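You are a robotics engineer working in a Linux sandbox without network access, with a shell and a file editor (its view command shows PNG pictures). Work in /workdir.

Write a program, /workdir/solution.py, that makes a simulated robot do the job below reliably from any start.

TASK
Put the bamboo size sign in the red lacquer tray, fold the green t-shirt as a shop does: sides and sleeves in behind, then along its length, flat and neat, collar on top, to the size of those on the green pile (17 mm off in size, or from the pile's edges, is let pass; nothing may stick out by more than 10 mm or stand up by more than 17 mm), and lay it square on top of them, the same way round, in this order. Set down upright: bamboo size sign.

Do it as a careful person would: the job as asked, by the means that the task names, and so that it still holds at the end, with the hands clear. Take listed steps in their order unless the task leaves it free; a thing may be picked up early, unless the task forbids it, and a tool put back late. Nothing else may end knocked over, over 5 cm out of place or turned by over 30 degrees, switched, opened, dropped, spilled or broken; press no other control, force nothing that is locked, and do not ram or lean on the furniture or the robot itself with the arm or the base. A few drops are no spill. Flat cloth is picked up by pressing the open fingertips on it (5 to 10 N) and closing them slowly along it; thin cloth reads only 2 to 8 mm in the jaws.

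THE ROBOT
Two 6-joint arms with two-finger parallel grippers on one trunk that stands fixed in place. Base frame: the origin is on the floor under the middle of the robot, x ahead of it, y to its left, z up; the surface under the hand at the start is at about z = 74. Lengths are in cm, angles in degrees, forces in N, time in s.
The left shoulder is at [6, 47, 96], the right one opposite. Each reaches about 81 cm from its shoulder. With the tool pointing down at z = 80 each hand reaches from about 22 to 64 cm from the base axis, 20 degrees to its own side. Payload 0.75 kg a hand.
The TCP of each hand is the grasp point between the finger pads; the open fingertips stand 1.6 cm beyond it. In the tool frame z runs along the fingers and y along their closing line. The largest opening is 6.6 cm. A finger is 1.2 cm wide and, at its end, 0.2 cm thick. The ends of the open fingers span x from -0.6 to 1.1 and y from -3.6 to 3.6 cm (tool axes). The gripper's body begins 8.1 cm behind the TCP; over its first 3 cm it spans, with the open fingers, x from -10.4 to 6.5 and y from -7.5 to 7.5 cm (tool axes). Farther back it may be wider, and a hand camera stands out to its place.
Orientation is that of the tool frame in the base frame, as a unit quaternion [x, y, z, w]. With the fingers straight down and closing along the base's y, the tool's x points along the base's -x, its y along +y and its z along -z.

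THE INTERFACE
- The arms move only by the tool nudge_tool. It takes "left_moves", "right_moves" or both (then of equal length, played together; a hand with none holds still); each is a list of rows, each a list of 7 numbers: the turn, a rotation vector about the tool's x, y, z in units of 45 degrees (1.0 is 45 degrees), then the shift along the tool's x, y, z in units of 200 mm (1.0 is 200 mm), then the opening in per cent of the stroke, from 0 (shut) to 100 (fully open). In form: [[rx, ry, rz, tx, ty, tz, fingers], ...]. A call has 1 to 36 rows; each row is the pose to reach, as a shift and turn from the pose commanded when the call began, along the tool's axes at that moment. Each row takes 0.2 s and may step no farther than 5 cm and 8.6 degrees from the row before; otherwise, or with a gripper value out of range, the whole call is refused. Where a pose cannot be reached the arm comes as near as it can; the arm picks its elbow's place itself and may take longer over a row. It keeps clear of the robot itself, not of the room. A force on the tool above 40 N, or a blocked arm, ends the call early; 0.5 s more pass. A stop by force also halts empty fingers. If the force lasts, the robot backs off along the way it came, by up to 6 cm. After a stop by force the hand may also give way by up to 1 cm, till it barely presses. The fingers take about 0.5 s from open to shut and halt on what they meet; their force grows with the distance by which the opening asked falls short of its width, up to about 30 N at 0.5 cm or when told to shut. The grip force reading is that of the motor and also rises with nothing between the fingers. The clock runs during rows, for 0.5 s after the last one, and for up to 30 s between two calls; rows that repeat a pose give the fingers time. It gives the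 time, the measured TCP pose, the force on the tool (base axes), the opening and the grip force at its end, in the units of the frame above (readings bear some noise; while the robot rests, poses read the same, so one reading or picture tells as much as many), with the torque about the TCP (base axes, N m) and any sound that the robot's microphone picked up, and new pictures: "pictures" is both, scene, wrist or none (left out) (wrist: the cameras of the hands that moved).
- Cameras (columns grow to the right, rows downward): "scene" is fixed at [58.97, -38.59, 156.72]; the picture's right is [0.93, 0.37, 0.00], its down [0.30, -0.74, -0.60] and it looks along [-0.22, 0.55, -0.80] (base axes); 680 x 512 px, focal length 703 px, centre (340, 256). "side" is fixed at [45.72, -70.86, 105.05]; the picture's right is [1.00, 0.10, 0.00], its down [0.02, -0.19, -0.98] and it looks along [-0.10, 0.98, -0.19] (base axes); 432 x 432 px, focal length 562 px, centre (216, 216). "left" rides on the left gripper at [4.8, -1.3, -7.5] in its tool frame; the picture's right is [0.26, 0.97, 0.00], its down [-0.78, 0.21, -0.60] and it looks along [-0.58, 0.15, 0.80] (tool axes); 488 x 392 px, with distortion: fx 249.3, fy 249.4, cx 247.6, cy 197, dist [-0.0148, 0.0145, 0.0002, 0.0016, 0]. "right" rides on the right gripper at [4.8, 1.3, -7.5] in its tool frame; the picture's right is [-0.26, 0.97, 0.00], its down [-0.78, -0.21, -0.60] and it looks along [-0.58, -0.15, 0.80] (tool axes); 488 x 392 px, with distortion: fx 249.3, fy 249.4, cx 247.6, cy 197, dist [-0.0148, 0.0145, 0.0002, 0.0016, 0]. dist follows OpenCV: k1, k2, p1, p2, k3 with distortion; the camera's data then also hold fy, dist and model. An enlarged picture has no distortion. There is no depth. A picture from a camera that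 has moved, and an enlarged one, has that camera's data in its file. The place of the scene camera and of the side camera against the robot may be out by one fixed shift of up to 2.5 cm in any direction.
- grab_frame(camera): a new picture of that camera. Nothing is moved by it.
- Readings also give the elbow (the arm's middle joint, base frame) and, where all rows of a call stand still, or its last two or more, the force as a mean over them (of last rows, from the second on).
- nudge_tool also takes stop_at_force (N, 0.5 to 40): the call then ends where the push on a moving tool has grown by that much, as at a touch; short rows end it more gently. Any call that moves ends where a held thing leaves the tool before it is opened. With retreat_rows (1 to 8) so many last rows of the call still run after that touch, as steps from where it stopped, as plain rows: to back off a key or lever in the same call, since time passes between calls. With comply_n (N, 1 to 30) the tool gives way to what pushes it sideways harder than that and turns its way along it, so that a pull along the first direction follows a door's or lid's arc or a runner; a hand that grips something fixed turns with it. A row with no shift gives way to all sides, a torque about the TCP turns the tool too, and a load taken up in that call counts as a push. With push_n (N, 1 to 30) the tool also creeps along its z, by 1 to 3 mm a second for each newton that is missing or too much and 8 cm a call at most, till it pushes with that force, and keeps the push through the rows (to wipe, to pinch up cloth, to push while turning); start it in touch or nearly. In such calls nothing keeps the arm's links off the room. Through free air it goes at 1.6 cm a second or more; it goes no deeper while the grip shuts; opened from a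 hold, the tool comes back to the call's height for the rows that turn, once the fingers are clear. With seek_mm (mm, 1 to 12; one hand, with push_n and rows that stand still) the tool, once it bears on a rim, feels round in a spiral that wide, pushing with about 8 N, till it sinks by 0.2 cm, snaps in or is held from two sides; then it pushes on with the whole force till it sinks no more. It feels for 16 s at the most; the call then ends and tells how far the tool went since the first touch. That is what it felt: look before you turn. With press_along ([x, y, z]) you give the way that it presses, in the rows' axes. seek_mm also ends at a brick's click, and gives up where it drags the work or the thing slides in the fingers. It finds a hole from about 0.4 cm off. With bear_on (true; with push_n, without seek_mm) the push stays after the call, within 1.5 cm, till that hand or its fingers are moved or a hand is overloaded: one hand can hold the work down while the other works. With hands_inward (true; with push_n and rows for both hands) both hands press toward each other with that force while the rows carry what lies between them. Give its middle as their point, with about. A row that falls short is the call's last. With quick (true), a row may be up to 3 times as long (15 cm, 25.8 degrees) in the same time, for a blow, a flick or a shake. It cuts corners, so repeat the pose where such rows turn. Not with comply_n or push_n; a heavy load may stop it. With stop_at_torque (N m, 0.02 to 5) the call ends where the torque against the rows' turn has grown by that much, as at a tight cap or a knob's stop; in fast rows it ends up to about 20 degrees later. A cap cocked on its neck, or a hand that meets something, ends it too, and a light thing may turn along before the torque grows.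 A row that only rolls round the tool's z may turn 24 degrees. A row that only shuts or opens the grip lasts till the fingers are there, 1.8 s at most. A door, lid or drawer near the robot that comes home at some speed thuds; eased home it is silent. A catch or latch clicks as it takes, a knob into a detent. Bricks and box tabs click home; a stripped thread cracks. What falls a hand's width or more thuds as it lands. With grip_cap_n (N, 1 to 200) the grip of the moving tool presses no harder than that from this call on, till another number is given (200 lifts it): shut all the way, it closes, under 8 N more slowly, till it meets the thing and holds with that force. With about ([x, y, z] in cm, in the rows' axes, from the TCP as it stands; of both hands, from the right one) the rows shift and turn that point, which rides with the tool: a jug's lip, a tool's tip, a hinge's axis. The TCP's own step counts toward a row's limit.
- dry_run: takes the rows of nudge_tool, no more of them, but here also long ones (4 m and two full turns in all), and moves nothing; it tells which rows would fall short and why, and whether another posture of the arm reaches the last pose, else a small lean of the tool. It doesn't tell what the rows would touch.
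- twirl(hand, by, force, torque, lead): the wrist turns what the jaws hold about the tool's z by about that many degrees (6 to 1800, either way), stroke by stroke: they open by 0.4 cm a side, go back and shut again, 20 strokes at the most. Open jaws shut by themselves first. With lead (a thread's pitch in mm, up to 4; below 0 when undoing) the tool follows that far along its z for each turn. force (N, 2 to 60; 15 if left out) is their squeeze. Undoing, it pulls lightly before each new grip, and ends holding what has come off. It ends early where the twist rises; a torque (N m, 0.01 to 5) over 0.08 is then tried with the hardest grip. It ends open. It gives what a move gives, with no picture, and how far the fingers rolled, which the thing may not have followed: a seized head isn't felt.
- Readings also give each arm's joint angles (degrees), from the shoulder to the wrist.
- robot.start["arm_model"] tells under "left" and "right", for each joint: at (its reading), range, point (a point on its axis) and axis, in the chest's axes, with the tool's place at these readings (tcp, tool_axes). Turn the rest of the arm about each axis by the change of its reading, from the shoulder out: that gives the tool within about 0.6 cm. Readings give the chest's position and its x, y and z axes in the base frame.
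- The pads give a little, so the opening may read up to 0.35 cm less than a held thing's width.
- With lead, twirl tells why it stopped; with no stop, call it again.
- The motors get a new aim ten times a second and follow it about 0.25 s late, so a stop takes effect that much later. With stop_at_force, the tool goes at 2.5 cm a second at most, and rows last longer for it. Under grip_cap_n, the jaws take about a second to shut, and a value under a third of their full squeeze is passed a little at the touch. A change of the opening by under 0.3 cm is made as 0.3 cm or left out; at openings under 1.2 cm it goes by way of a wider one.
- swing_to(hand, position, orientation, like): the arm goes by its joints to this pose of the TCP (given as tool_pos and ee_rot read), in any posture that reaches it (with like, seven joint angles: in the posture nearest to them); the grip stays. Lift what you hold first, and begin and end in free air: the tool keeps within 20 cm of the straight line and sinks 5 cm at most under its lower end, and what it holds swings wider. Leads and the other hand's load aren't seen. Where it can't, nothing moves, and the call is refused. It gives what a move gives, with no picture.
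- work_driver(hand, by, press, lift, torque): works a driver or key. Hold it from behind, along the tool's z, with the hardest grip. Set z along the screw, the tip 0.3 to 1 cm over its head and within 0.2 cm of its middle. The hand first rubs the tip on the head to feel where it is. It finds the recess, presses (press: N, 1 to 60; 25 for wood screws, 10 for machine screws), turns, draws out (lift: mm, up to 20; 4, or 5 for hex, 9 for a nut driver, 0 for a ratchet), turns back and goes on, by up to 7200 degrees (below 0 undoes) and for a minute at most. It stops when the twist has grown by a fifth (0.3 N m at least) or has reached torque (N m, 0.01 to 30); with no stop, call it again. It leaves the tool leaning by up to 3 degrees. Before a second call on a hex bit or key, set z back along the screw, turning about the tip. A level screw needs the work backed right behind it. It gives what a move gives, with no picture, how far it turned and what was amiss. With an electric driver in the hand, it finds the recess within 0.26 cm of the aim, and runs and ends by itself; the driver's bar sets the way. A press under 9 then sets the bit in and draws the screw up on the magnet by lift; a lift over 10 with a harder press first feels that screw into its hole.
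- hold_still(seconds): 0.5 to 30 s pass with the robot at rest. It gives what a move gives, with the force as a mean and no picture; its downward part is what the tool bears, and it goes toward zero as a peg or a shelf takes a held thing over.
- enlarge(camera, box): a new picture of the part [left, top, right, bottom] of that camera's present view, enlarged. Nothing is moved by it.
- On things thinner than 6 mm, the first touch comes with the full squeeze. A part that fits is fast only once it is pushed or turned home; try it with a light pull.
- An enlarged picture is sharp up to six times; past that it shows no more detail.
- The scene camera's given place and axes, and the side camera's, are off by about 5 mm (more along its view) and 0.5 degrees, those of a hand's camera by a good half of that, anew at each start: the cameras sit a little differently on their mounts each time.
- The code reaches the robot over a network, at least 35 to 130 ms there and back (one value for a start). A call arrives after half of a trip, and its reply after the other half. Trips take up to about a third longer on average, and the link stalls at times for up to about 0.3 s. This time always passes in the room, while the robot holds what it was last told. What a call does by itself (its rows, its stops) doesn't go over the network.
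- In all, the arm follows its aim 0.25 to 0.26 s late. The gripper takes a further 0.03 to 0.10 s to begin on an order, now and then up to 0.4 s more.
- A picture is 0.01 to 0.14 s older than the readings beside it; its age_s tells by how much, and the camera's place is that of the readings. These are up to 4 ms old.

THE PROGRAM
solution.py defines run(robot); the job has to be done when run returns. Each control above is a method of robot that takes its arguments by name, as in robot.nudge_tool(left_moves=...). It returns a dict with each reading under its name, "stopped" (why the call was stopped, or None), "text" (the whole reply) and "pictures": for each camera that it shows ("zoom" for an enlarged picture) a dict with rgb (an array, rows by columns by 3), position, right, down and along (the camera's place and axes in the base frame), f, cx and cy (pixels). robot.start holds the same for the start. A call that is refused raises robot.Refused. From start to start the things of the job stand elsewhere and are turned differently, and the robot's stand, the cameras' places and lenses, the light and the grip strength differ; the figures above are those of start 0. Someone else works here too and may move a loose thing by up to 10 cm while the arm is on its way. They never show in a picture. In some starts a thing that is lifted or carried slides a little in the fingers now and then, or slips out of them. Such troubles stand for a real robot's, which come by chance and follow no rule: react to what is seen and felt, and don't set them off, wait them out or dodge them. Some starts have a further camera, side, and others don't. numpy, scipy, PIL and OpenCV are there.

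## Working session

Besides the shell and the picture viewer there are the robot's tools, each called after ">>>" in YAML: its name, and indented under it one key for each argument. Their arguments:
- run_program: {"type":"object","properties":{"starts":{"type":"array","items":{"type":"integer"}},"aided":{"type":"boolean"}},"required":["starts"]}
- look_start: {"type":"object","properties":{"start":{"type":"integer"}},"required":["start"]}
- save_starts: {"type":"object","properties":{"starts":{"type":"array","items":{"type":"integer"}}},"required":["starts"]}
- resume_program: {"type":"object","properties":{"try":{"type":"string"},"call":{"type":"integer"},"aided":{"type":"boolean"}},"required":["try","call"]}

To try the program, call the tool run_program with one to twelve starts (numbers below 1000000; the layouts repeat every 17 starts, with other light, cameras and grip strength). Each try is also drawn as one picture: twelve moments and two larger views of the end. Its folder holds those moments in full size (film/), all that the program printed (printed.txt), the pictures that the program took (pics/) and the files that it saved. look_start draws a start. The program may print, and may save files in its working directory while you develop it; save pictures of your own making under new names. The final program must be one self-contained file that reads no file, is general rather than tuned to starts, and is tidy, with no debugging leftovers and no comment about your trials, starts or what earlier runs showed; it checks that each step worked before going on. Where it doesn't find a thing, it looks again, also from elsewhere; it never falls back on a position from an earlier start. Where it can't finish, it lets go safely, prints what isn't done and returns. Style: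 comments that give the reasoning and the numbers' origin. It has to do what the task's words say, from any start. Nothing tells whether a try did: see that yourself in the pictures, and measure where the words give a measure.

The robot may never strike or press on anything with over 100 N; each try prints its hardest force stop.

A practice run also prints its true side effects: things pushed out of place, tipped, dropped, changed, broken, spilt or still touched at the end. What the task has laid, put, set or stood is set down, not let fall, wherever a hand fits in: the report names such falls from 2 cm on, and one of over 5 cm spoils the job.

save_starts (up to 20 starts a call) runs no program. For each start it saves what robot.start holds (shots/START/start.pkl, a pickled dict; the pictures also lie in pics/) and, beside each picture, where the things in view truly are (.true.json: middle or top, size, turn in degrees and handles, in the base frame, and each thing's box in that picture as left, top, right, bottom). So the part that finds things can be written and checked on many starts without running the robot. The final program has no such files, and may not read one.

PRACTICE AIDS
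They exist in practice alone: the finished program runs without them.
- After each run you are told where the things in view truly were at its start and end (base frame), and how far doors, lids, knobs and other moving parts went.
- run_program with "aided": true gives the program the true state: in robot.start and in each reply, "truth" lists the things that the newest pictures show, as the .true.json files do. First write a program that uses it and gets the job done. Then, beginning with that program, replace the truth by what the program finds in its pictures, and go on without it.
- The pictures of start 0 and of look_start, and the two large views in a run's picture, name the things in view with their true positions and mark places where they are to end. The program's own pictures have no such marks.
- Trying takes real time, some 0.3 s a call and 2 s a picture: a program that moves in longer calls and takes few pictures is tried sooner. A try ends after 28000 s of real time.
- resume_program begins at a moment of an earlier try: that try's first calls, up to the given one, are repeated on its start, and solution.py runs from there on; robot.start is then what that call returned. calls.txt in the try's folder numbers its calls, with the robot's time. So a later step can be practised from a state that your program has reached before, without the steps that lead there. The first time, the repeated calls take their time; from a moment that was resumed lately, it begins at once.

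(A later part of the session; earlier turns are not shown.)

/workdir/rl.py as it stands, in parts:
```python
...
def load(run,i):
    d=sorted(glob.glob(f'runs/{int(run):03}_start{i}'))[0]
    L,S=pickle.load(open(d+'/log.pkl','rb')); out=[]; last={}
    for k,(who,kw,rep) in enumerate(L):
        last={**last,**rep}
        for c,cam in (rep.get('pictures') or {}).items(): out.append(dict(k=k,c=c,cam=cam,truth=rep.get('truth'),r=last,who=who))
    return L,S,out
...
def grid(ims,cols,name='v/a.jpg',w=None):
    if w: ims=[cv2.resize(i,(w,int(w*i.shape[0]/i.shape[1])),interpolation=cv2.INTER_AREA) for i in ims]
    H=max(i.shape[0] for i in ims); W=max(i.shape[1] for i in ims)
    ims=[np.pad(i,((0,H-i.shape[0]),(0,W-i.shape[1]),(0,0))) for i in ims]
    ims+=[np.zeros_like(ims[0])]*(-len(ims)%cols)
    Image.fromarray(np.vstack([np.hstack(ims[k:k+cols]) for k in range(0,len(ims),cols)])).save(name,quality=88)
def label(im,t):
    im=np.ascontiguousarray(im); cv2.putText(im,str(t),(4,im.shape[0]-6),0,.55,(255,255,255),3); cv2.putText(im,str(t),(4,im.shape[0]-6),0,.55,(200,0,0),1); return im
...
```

```bash
cd /workdir && cat p0_head.py p2_arm.py dev.py var.py build.sh
```

```text
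"""Put the size sign in the tray, fold the t-shirt and lay it on the pile.

After the sign, the shirt is slid a quarter turn, so that each hand has one end of it.
Lifted along the first fold line and laid down the other way, it lies on its face with
one side folded in. The second side is folded over, the strip is slid another quarter
turn, and its hem half is folded onto the sleeves. Both hands then lift the packet by
that crease and lay it on the pile, which turns it face up again. The right hand can't
reach the pile where it stands, so the pile is slid nearer for this, and back afterwards.

Lengths are in cm and angles in degrees, in the base frame. A hand's pose is that of
the point between its fingertips. Sizes of things were measured on the things.
"""
import contextlib

import cv2
import numpy as np
from scipy.spatial import cKDTree
from scipy.spatial.transform import Rotation

HANDS = ("left", "right")
SIDES = {"left": 1, "right": -1}
CAMERAS = (*HANDS, "scene")
TABLE = 74.0
UP = np.array([0.0, 0.0, 1.0])


class Failed(Exception):
    """A step can't be finished; the text says why."""


class Missed(Failed):
    """A step went wrong in a way that allows another try."""


def expect(condition, otherwise, kind=Failed):
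    if not condition:
        raise kind(otherwise)


# ---------------------------------------------------------------- geometry

def vec(*values):
    return np.array(values, float)


def at(point, z):
    return vec(point[0], point[1], z)


def heading(angle):
    return vec(np.cos(np.radians(angle)), np.sin(np.radians(angle)), 0)


def bearing(v):
    return np.degrees(np.arctan2(v[1], v[0]))


def apart(p, q):
    """The distance as seen from above."""
    return np.hypot(p[0] - q[0], p[1] - q[1])


def wrap(angle, period=360):
    return (angle + period / 2) % period - period / 2


def about(axis, angle):
    return Rotation.from_rotvec(axis / np.linalg.norm(axis) * np.radians(angle)).as_matrix()


def lean(angle, toward):
    """The turn that makes hanging fingers point `angle` toward the bearing `toward`."""
    return about(np.cross(heading(toward), UP), angle)


def down(yaw):
    """Fingers straight down, closing across the bearing `yaw`; the camera looks along it."""
    return about(UP, yaw) @ np.diag([-1.0, 1.0, -1.0])


# ---------------------------------------------------------------- moving

FINGERTIP = 1.6   # beyond the TCP
STROKE = 6.6      # the largest opening
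SHOULDER = {"left": vec(6, 47, 96), "right": vec(6, -47, 96)}
# Corners of the gripper's body, from the fingertips along the tool's axes.
BODY = np.array([(x, side * y, z) for x, y in ((6.5, 2.5), (2.5, 7.5), (-2.5, 7.5), (-10.4, 2.5))
                 for side in (1, -1) for z in (-9.7, -13)])


def spare_reach(hand, tip, turn):
    """How much farther the wrist could go. From the arm model: links of 30.6 and 30 cm, 21.6 cm
    from wrist to fingertips, and an upper arm that can't sink under 4.6 cm above the shoulder."""
    wrist = tip - 21.6 * turn[:, 2] - SHOULDER[hand]
    if wrist[2] > 9:
        return 60.3 - np.linalg.norm(wrist)
    return 30.25 + np.sqrt(max(30 ** 2 - (wrist[2] - 4.6) ** 2, 0)) - np.hypot(*wrist[:2])


class Arms:
    """Moves both arms through poses of the base frame, keeping track of what was commanded."""

    def __init__(self, robot):
        self.robot, self.readings = robot, robot.start
        self.aim = {hand: self.pose(hand) for hand in HANDS}
        self.opening = {hand: self.width(hand) for hand in HANDS}
        self.wall = np.inf  # the x that the hands' bodies stay short of

    def pose(self, hand):
        turn = Rotation.from_quat(self.readings[hand + "_ee_rot"]).as_matrix()
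        return vec(*self.readings[hand + "_tool_pos"]) + FINGERTIP * turn[:, 2], turn

    def tip(self, hand):
        return self.pose(hand)[0]

    def width(self, hand):
        return self.readings[hand + "_width"]

    def lag(self, hand):
        """How far the soft arm rests from its aim."""
        return self.aim[hand][0] - self.tip(hand)

    def within_reach(self, hand, tip, turn):
        """The pose, with the fingers leant as far as it takes to get there and to keep off the wall."""
        away = bearing(tip - SHOULDER[hand])
        turn = max((lean(angle, away) @ turn for angle in range(0, 61, 2)),
                   key=lambda t: min(spare_reach(hand, tip, t), 1.5))
        return tip, min((lean(angle, 0) @ turn for angle in range(0, 41, 2)),
                        key=lambda t: max(tip[0] + max(BODY @ t[0]), self.wall))

    def move(self, ways, speed=14, rows=1, hold=0, **options):
        """Go through each hand's list of (tip, turn, opening); what is left out or None stays.

        Each leg takes at least `rows` rows, and the last pose is kept for `hold` more.
        Returns whether the end was reached."""
        most_turn = 22 if options.get("quick") else 8  # degrees a row, under the limits 25.8 and 8.6
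        paths = {hand: [(*self.aim[hand], self.opening[hand])] for hand in ways}
        for leg in zip(*ways.values()):
            ends = {hand: [old if new is None else new for old, new in zip(paths[hand][-1], (*goal, None, None))]
                    for hand, goal in zip(ways, leg)}
            twists = {hand: Rotation.from_matrix(paths[hand][-1][1].T @ ends[hand][1]).as_rotvec() for hand in ways}
            count = int(np.ceil(max(rows, *(np.linalg.norm(ends[h][0] - paths[h][-1][0]) / (0.2 * speed) for h in ways),
                                    *(np.degrees(np.linalg.norm(twists[h])) / most_turn for h in ways))))
            for hand, (end, _, final) in ends.items():
                tip, turn, opening = paths[hand][-1]
                for t in np.arange(1, count + 1) / count:
                    # The fingers shut by degrees but open at once: small steps open are slow.
                    paths[hand].append((tip + t * (end - tip), turn @ cv2.Rodrigues(t * twists[hand])[0],
                                        max(final, opening + t * (final - opening))))
        paths = {hand: path[1:] + path[-1:] * hold for hand, path in paths.items()}
        length = len(next(iter(paths.values())))
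        return all(self.send({hand: path[k:k + 36] for hand, path in paths.items()}, options)
                   for k in range(0, length, 36))

    def send(self, paths, options):
        moves = {}
        for hand, path in paths.items():
            start, axes = self.aim[hand]
            moves[hand + "_moves"] = [
                [*(Rotation.from_matrix(axes.T @ turn).as_rotvec(degrees=True) / 45).tolist(),
                 *(axes.T @ (tip - start - FINGERTIP * (turn[:, 2] - axes[:, 2])) / 20).tolist(),
                 float(np.clip(100 * opening / STROKE, 0, 100))] for tip, turn, opening in path]
        reply = self.robot.nudge_tool(**moves, **options)
        self.readings = {**self.readings, **reply}
        arrived = not reply["stopped"] and "out of reach" not in reply["text"]
        for hand, path in paths.items():
            tip, turn, self.opening[hand] = path[-1]
            if not arrived:
                tip, turn = self.pose(hand)
            elif "push_n" in options:
                # Pressing has moved the aim; the arm gives about 1.1 mm a newton.
                tip = tip + turn[:, 2] * (self.tip(hand)[2] - 0.11 * options["push_n"] - tip[2]) / turn[2, 2]
            self.aim[hand] = tip, turn
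        expect(not reply["stopped"] or "left the tool" in reply["stopped"], "a hand has met something", Missed)
        return arrived

    def reach(self, ways, **options):
        """Go through (tip, turn) poses, leaning the fingers where a place is too far."""
        return self.move({hand: [self.within_reach(hand, *pose) for pose in way] for hand, way in ways.items()}, **options)

    def travel(self, ways, **options):
        """Go fast through free air. The wrists roll by way of straight ahead, where they have no stop."""
        def halfway(start, end):
            yaws = [bearing(-turn[:, 0]) for turn in (start[1], end[1])]
            turned = about(UP, (yaws[1] - yaws[0]) / 2)
            return (start[0] + end[0]) / 2, Rotation.from_matrix([turned @ start[1], turned.T @ end[1]]).mean().as_matrix(), *end[2:]

        return self.move({hand: [halfway(self.aim[hand], way[0]), *way] for hand, way in ways.items()},
                         speed=45, quick=True, **options)

    def shift(self, steps, opening=None, **options):
        return self.move({hand: [(*self.within_reach(hand, self.aim[hand][0] + step, self.aim[hand][1]), opening)]
                          for hand, step in steps.items()}, **options)

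    def settle(self, hand, tip, turn):
        """Go to a pose by the joints, which also makes the commanded pose known again."""
        reply = self.robot.swing_to(hand=hand, position=(tip - FINGERTIP * turn[:, 2]).tolist(),
                                    orientation=Rotation.from_matrix(turn).as_quat().tolist(),
                                    like=self.robot.start[hand + "_joint angles"])
        self.readings = {**self.readings, **reply}
        self.aim[hand] = tip, turn




# ================= development wrapper (not part of the final program)
import os, pickle, time, traceback
_f = open('log.txt', 'w') if 'runs' in os.getcwd() else None
def _log(*a): print(*a, file=_f, flush=True)
def note(*a): _log('  #', *[np.round(np.array(x, float), 2).tolist() if not isinstance(x, str) else x for x in a])
def startno(): return int(os.getcwd().split('start')[-1].split('_')[0])
class _Proxy:
    def __init__(s, r): s.r = r; s.start = r.start; s.Refused = r.Refused; s.L = [('start', {}, r.start)]; s.job = None
    def __getattr__(s, name):
        def call(**kw):
            rep = getattr(s.r, name)(**kw)
            who = [f.name for f in traceback.extract_stack()[:-1] if f.name not in ('send', '<genexpr>', 'move', '<dictcomp>', '<listcomp>', 'run', '<module>', '_run_code', '_run_module_as_main')][-3:]
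            s.L.append(('.'.join(who), kw, rep))
            if name != 'grab_frame':
                o = f"[{len(s.L)-1}] {'.'.join(who)} t={rep.get('time')}" + (f" STOP={rep['stopped']}" if rep.get('stopped') else '')
                for h in HANDS:
                    if h + '_moves' in kw or kw.get('hand') == h:
                        R = Rotation.from_quat(rep[h + '_ee_rot']).as_matrix()
                        o += f" | {h[0]} {(rep[h+'_tool_pos']+1.6*R[:,2]).round(1).tolist()} F={np.round(rep[h+'_force']).astype(int).tolist()} w={rep[h+'_width']} g={rep[h+'_gripper_force']:.0f}"
                x = [l for l in rep['text'].split('\n') if l and not l.startswith(('stops so far', 'left_', 'right_', 'chest', 'time', 'left joints', 'right joints', 'picture'))]
                _log(o + (f'\n   TEXT {x}' if x else ''))
            return rep
        return call
_px = None
def snap(*cams):
    for c in cams:
        if c in _px.start['pictures']: _px.grab_frame(camera=c)
def stage(job, name):
    _px.job = job
    _log(f'== {name} (after call {len(_px.L)-1}) cpu={time.process_time():.1f}')
    _px.S.append((name, len(_px.L) - 1, dict(grey=dict(job.grey), errors=dict(job.errors), middle=job.middle, poses=[s.pose.copy() for s in (job.shirt, job.tray, job.sign, *job.pile)])))
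    if name == STOP_AT: raise Failed('stop here')
_run = run
def run(robot):
    global _px
    _px = _Proxy(robot); _px.S = []
    P.update(VARIANTS.get(startno(), {})); _log(P)
    try: _run(_px)
    except Exception: _log(traceback.format_exc())
    finally:
        if _f: pickle.dump((_px.L, _px.S), open('log.pkl', 'wb'))
STOP_AT = None
VARIANTS = {}
cat p0_head.py p1_vis.py p2_arm.py p3_job.py dev.py var.py > solution.py
```

```bash
cd /workdir && cat p1_vis.py
```

```text
# ---------------------------------------------------------------- seeing

def mirrored(half):
    """A closed anticlockwise outline from its left half, listed from the hem to the neck."""
    return [(a, -b) for a, b in half] + half[-2::-1]


def rectangle(length, width):
    return mirrored([(-length / 2, 0), (-length / 2, width / 2), (length / 2, width / 2), (length / 2, 0)])


# Measured outlines. The shirt's is (along, across) from the middle of its hem: hem
# corner, armpit, both ends of the cuff, shoulder seam, collar.
SHIRT = mirrored([(0, 0), (0, 16.55), (26.4, 16.55), (24.8, 20.7), (33.7, 26.0), (34.85, 25.1),
                  (40.4, 15.6), (44.25, 6.5), (45.3, 5.35), (44.35, 3.2), (43.8, 0)])
# A shirt of the pile, from its middle, with its collar ahead; it is 22.9 x 18.9 x 2.1 overall.
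FOLDED = [(-11.05, 0), (-10.6, -8.2), (-7.7, -9.0), (-1.4, -9.2), (8.6, -8.9), (9.6, -5.7), (10.8, -5.0),
          (9.7, -2.7), (9.3, 0), (9.7, 2.7), (10.9, 5.1), (9.9, 5.9), (8.6, 8.8), (5.5, 9.3), (-1.4, 9.25),
          (-5.9, 8.7), (-8.9, 8.55), (-10.5, 7.7), (-11.05, 0)]
FOLDED_LENGTH, FOLDED_WIDTH = 22.9, 18.9
PILE_TOP = TABLE + 4.2
SIGN_LENGTH, SIGN_THICKNESS, SIGN_HEIGHT = 9.0, 3.0, 5.5
TRAY_LENGTH, TRAY_WIDTH, TRAY_RIM, TRAY_FLOOR = 15.6, 10.0, 1.3, 0.5


class Shape:
    """An upright prism of one colour: outline points with outward normals, heights, a pose."""

    def __init__(self, colour, points, normals, levels, pose=(0, 0, 0)):
        self.colour, self.points, self.normals, self.levels = colour, points, normals, levels
        self.pose = vec(*pose)
        self.tree = cKDTree(points)

    @classmethod
    def polygon(cls, colour, corners, levels):
        points, normals = [], []
        for p, q in zip(np.array(corners), np.array(corners[1:])):
            length = np.linalg.norm(q - p)
            steps = int(length / 0.15) + 1
            points += [p + (q - p) * (k + 0.5) / steps for k in range(steps)]
            normals += [vec(q[1] - p[1], p[0] - q[0]) / length] * steps
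        return cls(colour, np.array(points), np.array(normals), levels)

    def part(self, wanted=lambda along, across: along < np.inf):
        """A copy, with only the stretch of the outline that is wanted."""
        keep = wanted(*self.points.T)
        return Shape(self.colour, self.points[keep], self.normals[keep], self.levels, self.pose)

    def fixed_to(self, pose):
        """A copy of an outline given in the base frame, which moves with the pose from now on."""
        frame = Shape(self.colour, self.points, self.normals, self.levels, pose)
        return Shape(self.colour, frame.local(self.points), self.normals @ frame.axes(), self.levels, pose)

    @property
    def yaw(self):
        return self.pose[2]

    def point(self, along=0.0, across=0.0, z=TABLE):
        return at(self.pose, z) + along * heading(self.yaw) + across * heading(self.yaw + 90)

    def local(self, points):
        return (points[..., :2] - self.pose[:2]) @ self.axes()

    def axes(self):
        c, s, _ = heading(self.yaw)
        return np.array([[c, -s], [s, c]])

    def graze(self, origin, rays):
        """How far each ray passes outside the prism (0 on its silhouette), where, the normal
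        there, and how far that place lies beside the nearest stretch of the outline."""
        reach = (np.array(self.levels)[:, None] - origin[2]) / rays[:, 2]
        hits = origin + reach[..., None] * rays
        local = self.local(hits)
        distance, nearest = self.tree.query(local)
        normals = self.normals[nearest]
        outward = ((local - self.points[nearest]) * normals).sum(-1)
        best = np.argmin(np.copysign(distance, outward), 0), np.arange(len(rays))
        beside = np.sqrt(np.maximum(distance[best] ** 2 - outward[best] ** 2, 0))
        return outward[best], hits[best], normals[best] @ self.axes().T, beside


def table_colour(picture):
    """The grey of the table and wall in this camera, which gives its colour cast and brightness."""
    rgb = picture["rgb"][::4, ::4].reshape(-1, 3).astype(np.float32)
    grey = rgb[np.ptp(rgb, axis=1) < 0.18 * rgb.max(1)]
    return np.median(grey[grey[:, 1] > 0.65 * np.percentile(grey[:, 1], 90)], 0)


class View:
    """A picture sorted into colours, with its camera.

    `error` is how far the camera truly lies from where it is read: a shift, and a turn about
    `pivot`. It is expected within `spread` (cm, degrees) of the value first given.
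    """

    def __init__(self, picture, grey, pivot, spread, error=None):
        self.picture, self.pivot = picture, pivot
        self.spread = np.repeat(spread, 3)
        self.expected = np.zeros(6) if error is None else error
        self.error = self.expected.copy()
        self.lens = np.array([[picture["f"], 0, picture["cx"] - 0.5],
                              [0, picture.get("fy", picture["f"]), picture["cy"] - 0.5], [0, 0, 1]])
        self.distortion = np.array(picture.get("dist", np.zeros(5)), float)
        r, g, b = cv2.split(cv2.GaussianBlur(picture["rgb"].astype(np.float32), (0, 0), 0.9) / grey)
        # Each threshold lies about halfway between the thing and the table. Of the warm
        # colours, the lacquer has a hue of 0.06, the tea towel 0.14 and the bamboo 0.6.
        warm = (r - b) / (r + 0.06) - 0.27
        hue = (g - b) / np.maximum(r - b, 0.02)
        self.strength = {"green": (g - np.maximum(r, (r + b) / 2)) / (g + 0.06) - 0.11,
                         "red": warm, "wood": warm}
        self.masks = {"green": self.cleaned(self.strength["green"] > 0),
                      "red": self.cleaned((warm > 0) & (cv2.medianBlur(hue, 5) < 0.11)),
                      "wood": self.cleaned((warm > 0) & (hue > 0.42), convex=True)}
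        # The robot is black, and hides what is behind it. Dark bands under 1 cm wide are shadows.
        dark = (np.maximum(r, g) < 0.48) & ~self.masks["green"] & ~self.masks["red"] & ~self.masks["wood"]
        band = max(5, int(picture["f"] / (picture["position"][2] - TABLE)) | 1)
        solid = cv2.erode(dark.astype(np.uint8), np.ones((band, band)), borderValue=0)
        self.hidden = cv2.dilate(dark * cv2.dilate(solid, np.ones((band, band)), iterations=3), np.ones((9, 9))) > 0
        self.hidden[:3] = self.hidden[-3:] = self.hidden[:, :3] = self.hidden[:, -3:] = True
        self.traced = {}

    @staticmethod
    def cleaned(mask, convex=False):
        """The mask without specks and holes (the print), and if convex without notches (the label)."""
        mask = cv2.morphologyEx(mask.astype(np.uint8), cv2.MORPH_OPEN, np.ones((3, 3)))
        contours = cv2.findContours(mask, cv2.RETR_EXTERNAL, cv2.CHAIN_APPROX_NONE)[0]
        large = [cv2.convexHull(c) if convex else c for c in contours if cv2.contourArea(c) > 120]
        return cv2.drawContours(np.zeros_like(mask), large, -1, 1, -1) > 0

    def camera(self):
        """The camera's corrected place, and its axes as columns."""
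        turn = cv2.Rodrigues(np.radians(self.error[3:]))[0]
        axes = np.column_stack([self.picture[k] for k in ("right", "down", "along")])
        return self.pivot + self.error[:3] + turn @ (self.picture["position"] - self.pivot), turn @ axes

    def unproject(self, pixels):
        """Rays through pixels, in the camera's axes."""
        if not len(pixels):
            return np.zeros((0, 3))
        flat = cv2.undistortPoints(np.array(pixels, float)[:, None], self.lens, self.distortion)[:, 0]
        return np.column_stack([flat, np.ones(len(flat))])

    def trace(self, colour):
        """Rays through the unhidden edge of a colour, and through the pixels just outside it."""
        if colour not in self.traced:
            mask = self.masks[colour].astype(np.uint8)
            edge, outside = [np.zeros((0, 2))], [np.zeros((0, 2))]
            for contour in cv2.findContours(mask, cv2.RETR_EXTERNAL, cv2.CHAIN_APPROX_NONE)[0]:
                p = contour[:, 0]
                out = (np.roll(p, -4, 0) - np.roll(p, 4, 0))[:, ::-1] * vec(-1, 1)
                out /= np.maximum(np.linalg.norm(out, axis=1, keepdims=True), 1e-6)
                keep = ~self.hidden[p[:, 1], p[:, 0]] & (np.arange(len(p)) % 2 == 0)
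                p, out = p[keep], out[keep]
                q = np.rint(p + out).astype(int)
                here, there = (self.strength[colour][s[:, 1], s[:, 0]] for s in (p, q))
                p = p + (q - p) * np.clip(here / np.maximum(here - there, 1e-3), 0, 1)[:, None]
                edge.append(p)
                outside.append(p + out)
            edge, outside = self.unproject(np.vstack(edge)), self.unproject(np.vstack(outside))
            falling = edge @ self.camera()[1][2] < -0.3 * np.linalg.norm(edge, axis=1)
            self.traced[colour] = edge[falling], outside[falling]
        return self.traced[colour]

    def on_plane(self, rays, z):
        origin, axes = self.camera()
        rays = rays @ axes.T
        return origin[:2] + rays[:, :2] * ((z - origin[2]) / rays[:, 2])[:, None]

    def strays(self, shapes):
        """The share of the edges in the shapes' colour that lie over 1 cm from all their silhouettes."""
        origin, axes = self.camera()
        rays = self.trace(shapes[0].colour)[0] @ axes.T
        if not len(rays):
            return 1.0
        grazes = [shape.graze(origin, rays) for shape in shapes]
        return np.mean(np.min([np.hypot(g[0], g[3]) for g in grazes], 0) > 1)

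    def evidence(self, colour, points):
        """For each point: 1 if it shows the colour, -1 if another, 0 if it isn't seen."""
        origin, axes = self.camera()
        seen = (points - origin) @ axes @ self.lens.T
        depth = np.maximum(seen[..., 2], 1e-3)
        rows, columns = self.hidden.shape
        u = np.clip(np.rint(seen[..., 0] / depth), 0, columns - 1).astype(int)
        v = np.clip(np.rint(seen[..., 1] / depth), 0, rows - 1).astype(int)
        return np.where(self.hidden[v, u], 0, np.where(self.masks[colour][v, u], 1, -1))


def search(views, shape, yaws, step=0.5):
    """Set the shape to the place on the table that matches it best; return the match (1 at most)."""
    x, y = np.meshgrid(np.arange(-15, 110, step), np.arange(-75, 95, step), indexing="ij")
    grid = np.stack([x, y, np.full_like(x, np.mean(shape.levels))], -1)
    votes = np.array([v.evidence(shape.colour, grid) for v in views])
    seen = (votes.sum(0) / np.maximum(np.abs(votes).sum(0), 1)).astype(np.float32)
    middle = (shape.points.min(0) + shape.points.max(0)) / 2
    border = round(2.5 / step)
    half = int(np.linalg.norm(shape.points - middle, axis=1).max() / step) + border
    best = -np.inf, None
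    for yaw in yaws:
        shape.pose = vec(0, 0, yaw)
        outline = np.rint((shape.points - middle) @ shape.axes().T / step + half).astype(np.int32)
        inside = cv2.fillPoly(np.zeros((2 * half + 1,) * 2, np.float32), [outline[:, ::-1].copy()], 1)
        around = cv2.dilate(inside, np.ones((2 * border + 1,) * 2)) - inside
        match = cv2.matchTemplate(seen, (inside / inside.sum() - around / around.sum()) / 2, cv2.TM_CCORR)
        i, j = np.unravel_index(match.argmax(), match.shape)
        if match[i, j] > best[0]:
            best = match[i, j], vec(*(grid[i + half, j + half, :2] - shape.axes() @ middle), yaw)
    shape.pose = best[1]
    return best[0]


def adjust(views, free, fixed=(), scales=(3, 1.5, 0.8, 0.4, 0.2, 0.15), drift=(10, 10, 30)):
    """Move the free shapes and the cameras till the silhouettes meet the edges in the pictures.

    Gauss-Newton steps with Cauchy weights of a shrinking scale (cm); `drift` is how far the
    shapes are expected to move. Returns the share of each shape's outline that edges confirm.
    """
    shapes = [*free, *fixed]
    first = [s.pose.copy() for s in free]
    spread = np.concatenate([v.spread for v in views] + [drift] * len(free))
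    confirmed = {}
    for scale in np.repeat(scales, 3):
        offset = np.concatenate([v.error - v.expected for v in views] + [s.pose - p for s, p in zip(free, first)])
        matrix, slope = np.diag(spread ** -2.0), offset / spread ** 2
        confirmed = {s: [np.full((1, 2), 1e3)] for s in shapes}
        for i, view in enumerate(views):
            origin, axes = view.camera()
            for colour in {s.colour for s in shapes}:
                rays = view.trace(colour)[0] @ axes.T
                if not len(rays):
                    continue
                alike = [s for s in shapes if s.colour == colour]
                grazes = [s.graze(origin, rays) for s in alike]
                owner = np.argmin([np.copysign(np.hypot(g[0], g[3]), g[0]) for g in grazes], 0)
                for k, (shape, (miss, hit, normal, beside)) in enumerate(zip(alike, grazes)):
                    use = (owner == k) & (beside < 0.4) & (np.abs(miss) < 3 * scale)
                    miss, hit, normal, ray = miss[use], hit[use], normal[use], rays[use]
                    push = np.column_stack([normal, -(normal * ray[:, :2]).sum(1) / ray[:, 2]])
                    jacobian = np.zeros((len(miss), len(spread)))
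                    jacobian[:, 6 * i:6 * i + 3] = push
                    jacobian[:, 6 * i + 3:6 * i + 6] = np.radians(np.cross(hit - view.pivot, push))
                    if shape in free:
                        j = 6 * len(views) + 3 * free.index(shape)
                        arm = hit[:, :2] - shape.pose[:2]
                        jacobian[:, j:j + 2] = -normal
                        jacobian[:, j + 2] = np.radians(arm[:, 1] * normal[:, 0] - arm[:, 0] * normal[:, 1])
                    # Neighbouring edge points err together, so each counts as if 0.4 cm uncertain.
                    weight = 1 / (1 + (miss / scale) ** 2) / (0.4 ** 2 + (3 * scale) ** 2) / (push ** 2).sum(1)
                    matrix += jacobian.T @ (jacobian * weight[:, None])
                    slope += jacobian.T @ (weight * miss)
                    confirmed[shape].append(shape.local(hit))
        step = -np.linalg.solve(matrix, slope)
        for i, view in enumerate(views):
            view.error += step[6 * i:6 * i + 6]
        for shape, change in zip(free, step[6 * len(views):].reshape(-1, 3)):
            shape.pose += change
    return [np.mean(cKDTree(np.vstack(confirmed[s])).query(s.points)[0] < 0.7) for s in shapes]


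def flat_shirt():
    return Shape.polygon("green", SHIRT, [TABLE + 0.25])


def folded_shirt(top):
    return Shape.polygon("green", FOLDED, [top - 1.6, top - 0.6])


def tray_shape():
    return Shape.polygon("red", rectangle(TRAY_LENGTH, TRAY_WIDTH), [TABLE, TABLE + TRAY_RIM])


def sign_shape(foot, thickness=SIGN_THICKNESS, height=SIGN_HEIGHT):
    return Shape.polygon("wood", rectangle(SIGN_LENGTH, thickness), foot + np.linspace(0, height, 12))


def cloth_outline(views, pile, low, high):
    """The edge of the cloth as it lies, without the pile. A camera sees an edge that faces it
    at the height `low`, and one that faces away at `high`."""
    points, normals = [], []
    for view in views:
        edge, outside = view.trace("green")
        origin, axes = view.camera()
        clear = np.ones(len(edge), bool)
        for shirt in pile:
            miss, _, _, beside = shirt.graze(origin, edge @ axes.T)
            clear &= (miss > 0) & (np.hypot(miss, beside) > 1.5)
        edge, outside = edge[clear], outside[clear]
        foot = view.on_plane(edge, low)
        normal = view.on_plane(outside, low) - foot
        # Perspective keeps tangents, not normals, so the normal is found from the tangent.
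        along = edge + np.cross(UP, outside - edge)
        tangent = view.on_plane(along, low) - foot
        normal -= tangent * ((normal * tangent).sum(1) / (tangent ** 2).sum(1).clip(1e-12))[:, None]
        normal /= np.linalg.norm(normal, axis=1, keepdims=True).clip(1e-9)
        facing = ((origin[:2] - foot) * normal).sum(1) > 0
        points.append(np.where(facing[:, None], foot, view.on_plane(edge, high)))
        normals.append(normal)
    expect(sum(map(len, points)) >= 50, "the t-shirt is not in sight", Missed)
    return Shape("green", np.vstack(points), np.vstack(normals), [low, high])


def lay_along(shape, outline, reach=8, swing=28):
    """Move the shape, by up to `reach` cm and `swing` degrees, to where it best follows the outline."""
    tree = cKDTree(np.hstack([outline.points, 2 * outline.normals]))
    shifts = np.mgrid[-reach:reach + 1, -reach:reach + 1].reshape(2, -1).T
    middle = shape.points.mean(0)
    places, first = shape.point(*middle)[:2] + shifts, shape.yaw
    best = np.inf, None
    for twist in range(-swing, swing + 1, 4):
        shape.pose[2] = first + twist
        points = places[:, None] + (shape.points[::7] - middle) @ shape.axes().T
        normals = np.broadcast_to(2 * shape.normals[::7] @ shape.axes().T, points.shape)
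        misses = tree.query(np.concatenate([points, normals], -1), distance_upper_bound=1.5)[0].clip(0, 1.5)
        # Of equal fits, the nearest is taken.
        costs = misses.mean(1) + 0.005 * np.hypot(*shifts.T) + 0.001 * abs(twist)
        if costs.min() < best[0]:
            best = costs.min(), vec(*(places[costs.argmin()] - shape.axes() @ middle), shape.yaw)
    shape.pose = best[1]


def side_of(outline, frame, facing, start, end):
    """The straight side of an outline whose normal is `facing` degrees from the frame's axis, as
    its distance from the frame's origin at both ends of the stretch from `start` to `end`.

    The stretch is counted along the frame's axis for a long side, and across it for an end."""
    out = heading(frame.yaw + facing)[:2]
    position = frame.local(outline.points)[:, 0 if facing % 180 else 1]
    use = (outline.normals @ out > 0.75) & (position > start) & (position < end)
    expect(use.sum() >= 5, "an edge of the t-shirt is not where it should be")
    share = (position[use] - start) / (end - start) - 0.5
    distance = (outline.points[use] - frame.pose[:2]) @ out
    level, rise = np.median(distance), 0.0
    for scale in (1.5, 1, 0.6, 0.4, 0.4):
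        weight = 1 / (1 + ((distance - level - rise * share) / scale) ** 2)
        basis = np.column_stack([np.ones_like(share), share])
        level, rise = np.linalg.solve(basis.T @ (basis * weight[:, None]) + np.diag([0, 0.05]),
                                      basis.T @ (weight * distance))
    return vec(level - rise / 2, level + rise / 2)
```

```bash
cd /workdir && cat t30.py rl.py fin.py; cat ed.py; ls runs | tail -14
```

```text
from rl import *
D=pickle.load(open('shut.pkl','rb')); M={}
def apex(cam,side):
    rows,cols=np.mgrid[-12:21,-30:31]
    wedge=np.clip(np.maximum(-0.36*side*cols,0.65*side*cols)-rows,-1,1).astype(np.float32)
    g=cam['rgb'][...,1].astype(np.float32); u,v=248-side*-2,143
    win=g[v-37:v+46,u-60:u+61]; win=np.minimum(win,np.median(win[:25]))
    m=cv2.matchTemplate(win,wedge,cv2.TM_CCOEFF_NORMED); _,best,_,(a,b)=cv2.minMaxLoc(m)
    return (u-30+a,v-25+b),best
for (run,i,h),Q in D.items():
    o=[]
    for cam,r in Q:
        R=Rotation.from_quat(r[h+'_ee_rot']).as_matrix(); t=tip(r,h); v=View(cam,vec(160,160,160).astype(np.float32),t,(1,1)); p,best=apex(cam,SIDES[h])
        org,ax=v.camera(); ray=R.T@ax@v.unproject([p])[0]; org=R.T@(org-t); o.append([*(org-ray*org[2]/ray[2])[:2],best,*p])
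    M[run,i,h]=np.array(o)
for h in HANDS:
    A=np.array([m[0] for k,m in M.items() if k[2]==h]); print(h,A.mean(0).round(2),A.std(0).round(2),A.min(0).round(2),A.max(0).round(2),'repeat',max(np.ptp(m[:,:2],axis=0).max() for k,m in M.items() if k[2]==h).round(2))
for run in (17,18): print(' | '.join('%d %.2f %.2f'%(i,M[run,i,'left'][0,1],M[run,i,'right'][0,1]) for i in starts(run)))
pickle.dump(M,open('apex.pkl','wb'))
"""read a run's log"""
import pickle,glob,sys,os
from c2 import *
from vis import top,project
def load(run,i):
    d=sorted(glob.glob(f'runs/{int(run):03}_start{i}'))[0]
    L,S=pickle.load(open(d+'/log.pkl','rb')); out=[]; last={}
    for k,(who,kw,rep) in enumerate(L):
        last={**last,**rep}
        for c,cam in (rep.get('pictures') or {}).items(): out.append(dict(k=k,c=c,cam=cam,truth=rep.get('truth'),r=last,who=who))
    return L,S,out
def starts(run): return sorted(int(d.split('start')[-1]) for d in glob.glob(f'runs/{int(run):03}_start*'))
def grid(ims,cols,name='v/a.jpg',w=None):
    if w: ims=[cv2.resize(i,(w,int(w*i.shape[0]/i.shape[1])),interpolation=cv2.INTER_AREA) for i in ims]
    H=max(i.shape[0] for i in ims); W=max(i.shape[1] for i in ims)
    ims=[np.pad(i,((0,H-i.shape[0]),(0,W-i.shape[1]),(0,0))) for i in ims]
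    ims+=[np.zeros_like(ims[0])]*(-len(ims)%cols)
    Image.fromarray(np.vstack([np.hstack(ims[k:k+cols]) for k in range(0,len(ims),cols)])).save(name,quality=88)
def label(im,t):
    im=np.ascontiguousarray(im); cv2.putText(im,str(t),(4,im.shape[0]-6),0,.55,(255,255,255),3); cv2.putText(im,str(t),(4,im.shape[0]-6),0,.55,(200,0,0),1); return im
def mkview(p,st=None,fitted=False):
    c=p['c']; g=st['grey'][c] if st and c in st['grey'] else table_colour(p['cam'])
    piv=tip(p['r'],c) if c in HANDS else np.array(p['cam']['position'],float)
    if fitted: return View(p['cam'],g,piv,(.03,.05),st['errors'][c])
    return View(p['cam'],g,piv,(.6,2.5) if c in HANDS else (1.3,.5))

def tp(v,**k):
    o,ax=v.camera(); cam={**v.picture,'position':o,'right':ax[:,0],'down':ax[:,1],'along':ax[:,2]}; return top(cam,**k)
"""python3 fin.py RUN : final shirt against the pile's frame (truth)"""
from rl import *
import re
run=int(sys.argv[1])
for i in starts(run):
    L,S,P=load(run,i)
    def last(n,top=None,k=1e9):
        Q=[t for p in P if p['k']<=k for t in p['truth'] or [] if t['name']==n and (top is None or t['centre'][2]>76)]; return Q[-1]
    K={s[0]:s[1] for s in S}
    if 'check_pile' not in K: continue
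    k=K['check_pile'] if len(sys.argv)>2 else 1e9
    t=last('green t-shirt',None,k); p=last('folded green t-shirt',1,k)
    y=p['yaw']+90; A=np.array([heading(y)[:2],heading(y+90)[:2]]).T; f=lambda q:(np.array(q)[...,:2]-p['centre'][:2])@A
    c=f(t['corners']); c=c[np.argsort(np.arctan2(*(c-c.mean(0)).T[::-1])%(2*np.pi))]  # far-left, near-left, near-right, far-right
    ax=(c[0]+c[3]-c[1]-c[2])/2
    txt=open(f'runs/{run:03}_start{i}/log.txt').read()
    w=re.findall(r'lay_on_pile.check_grip.*?w=([\d.]+).*?w=([\d.]+)',txt); w2=re.findall(r'fold_in_half.carry.*?w=([\d.]+).*?w=([\d.]+)',txt)[:1]
    print(f"{i} FL{c[0].round(1)} FR{c[3].round(1)} NL{c[1].round(1)} NR{c[2].round(1)} neck{f(t['neck']).round(1)} ctr{f(t['centre']).round(1)} yaw {bearing(ax):.0f} top {t['top_z']-78.2:.1f} grip {' '.join(map('/'.join,w))} hem {' '.join(map('/'.join,w2))}")
def rep(f,a,b):
    s=open(f).read(); assert s.count(a)==1,(a,s.count(a)); open(f,'w').write(s.replace(a,b))
def between(f,a,b,new):
    s=open(f).read(); i=s.index(a); j=s.index(b,i+1); open(f,'w').write(s[:i]+new+s[j:])
017_start214
017_start216
018_start306
018_start309
018_start311
018_start312
018_start313
018_start314
018_start315
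018_start316
018_start317
018_start318
018_start319
018_start322
```

```bash
cd /workdir && cat > t33.py <<'E'
from rl import *
D=pickle.load(open('shut.pkl','rb')); M=pickle.load(open('apex.pkl','rb'))
ims=[]
for k,m in M.items():
    if np.ptp(m[:,:2],axis=0).max()>0.08:
        print(k,m.round(2))
        for (cam,r),mm in zip(D[k],m):
            im=cv2.resize(cam['rgb'][80:230,150:350],None,fx=2,fy=2); cv2.circle(im,(int(2*(mm[3]-150)),int(2*(mm[4]-80))),3,(255,0,0),-1); ims.append(label(im,k))
ks=list(M)[:4]
for k in ks:
    cam,r=D[k][0]; mm=M[k][0]
    im=cv2.resize(cam['rgb'][80:230,150:350],None,fx=2,fy=2); cv2.circle(im,(int(2*(mm[3]-150)),int(2*(mm[4]-80))),3,(255,0,0),-1); ims.append(label(im,k))
grid(ims[:12],4)
E
python3 t33.py; python3 t30.py; cat t27.py
```

```text
(17, 204, 'right') [[ 8.60e-01 -8.00e-02  9.70e-01  2.39e+02  1.45e+02]
 [ 1.52e+00 -1.10e-01  7.80e-01  2.34e+02  1.30e+02]]
(17, 205, 'left') [[8.60e-01 1.30e-01 9.80e-01 2.57e+02 1.43e+02]
 [8.20e-01 2.20e-01 9.70e-01 2.58e+02 1.44e+02]]
(17, 206, 'right') [[ 1.13e+00 -1.00e-01  9.80e-01  2.37e+02  1.41e+02]
 [ 1.43e+00 -7.00e-02  8.10e-01  2.35e+02  1.33e+02]]
(17, 208, 'right') [[ 8.60e-01 -4.00e-02  9.70e-01  2.40e+02  1.45e+02]
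 [ 1.53e+00 -1.80e-01  8.00e-01  2.31e+02  1.29e+02]]
(18, 314, 'right') [[7.70e-01 7.00e-02 9.70e-01 2.44e+02 1.46e+02]
 [8.80e-01 1.20e-01 9.60e-01 2.44e+02 1.46e+02]]
(18, 322, 'left') [[ 9.20e-01 -3.00e-02  9.70e-01  2.52e+02  1.39e+02]
 [ 1.05e+00 -1.00e-01  9.20e-01  2.52e+02  1.39e+02]]
(18, 322, 'right') [[  0.86  -0.3    0.96 234.   147.  ]
 [  1.25  -0.62   0.79 223.   140.  ]]
left [  0.82  -0.     0.97 252.   143.5 ] [0.2  0.3  0.01 6.69 5.44] [  0.36  -0.6    0.94 239.   133.  ] [  1.21   0.68   0.99 267.   152.  ] repeat 0.13
right [9.0000e-01 1.0000e-01 9.7000e-01 2.4379e+02 1.4367e+02] [0.2  0.17 0.   4.73 4.29] [  0.56  -0.3    0.96 234.   133.  ] [  1.39   0.5    0.98 253.   150.  ] repeat 0.67
200 -0.01 0.15 | 201 -0.01 0.22 | 202 -0.11 -0.11 | 203 -0.40 0.22 | 204 0.18 -0.08 | 205 0.13 -0.01 | 206 -0.09 -0.10 | 208 0.12 -0.04 | 211 -0.56 0.11 | 212 0.16 0.25 | 214 0.20 0.22 | 216 -0.05 0.21
306 0.10 0.04 | 309 0.19 0.11 | 311 -0.60 0.26 | 312 -0.26 0.06 | 313 0.14 0.50 | 314 0.68 0.07 | 315 0.52 0.09 | 316 0.03 0.01 | 317 -0.48 -0.03 | 318 0.14 0.42 | 319 -0.08 0.07 | 322 -0.03 -0.30
from rl import *
import re
run=int(sys.argv[1])
for i in starts(run):
    L,S,P=load(run,i); K={s[0]:s for s in S}
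    if 'check_pile' not in K: continue
    def T(k,n='green t-shirt'): return [t for p in P if p['k']<=k for t in p['truth'] or [] if t['name']==n and (n[0]=='g' or t['centre'][2]>76)][-1]
    p=T(K['lay_on_pile'][1],'folded green t-shirt'); y=p['yaw']+90; A=about(UP,y); f=lambda q:(np.array(q)-at(p['centre'],78.2))@A
    txt=open(f'runs/{run:03}_start{i}/log.txt').read(); o=f"{i} "+re.findall('# end (.*)',txt)[0]
    for q in [q for q in P if q['who'].endswith(('lay_on_pile.snap','lay_on_pile.view')) and q['c']=='scene'][-4:]:
        l,r=f(tip(q['r'],'left')),f(tip(q['r'],'right')); n=f(T(q['k'])['neck']); g=lambda v:' '.join('%.1f'%x for x in v)
        o+=f" | h {g((l+r)/2)} d {g((l-r)[::2])} n {g(n)}"
    print(o)
```

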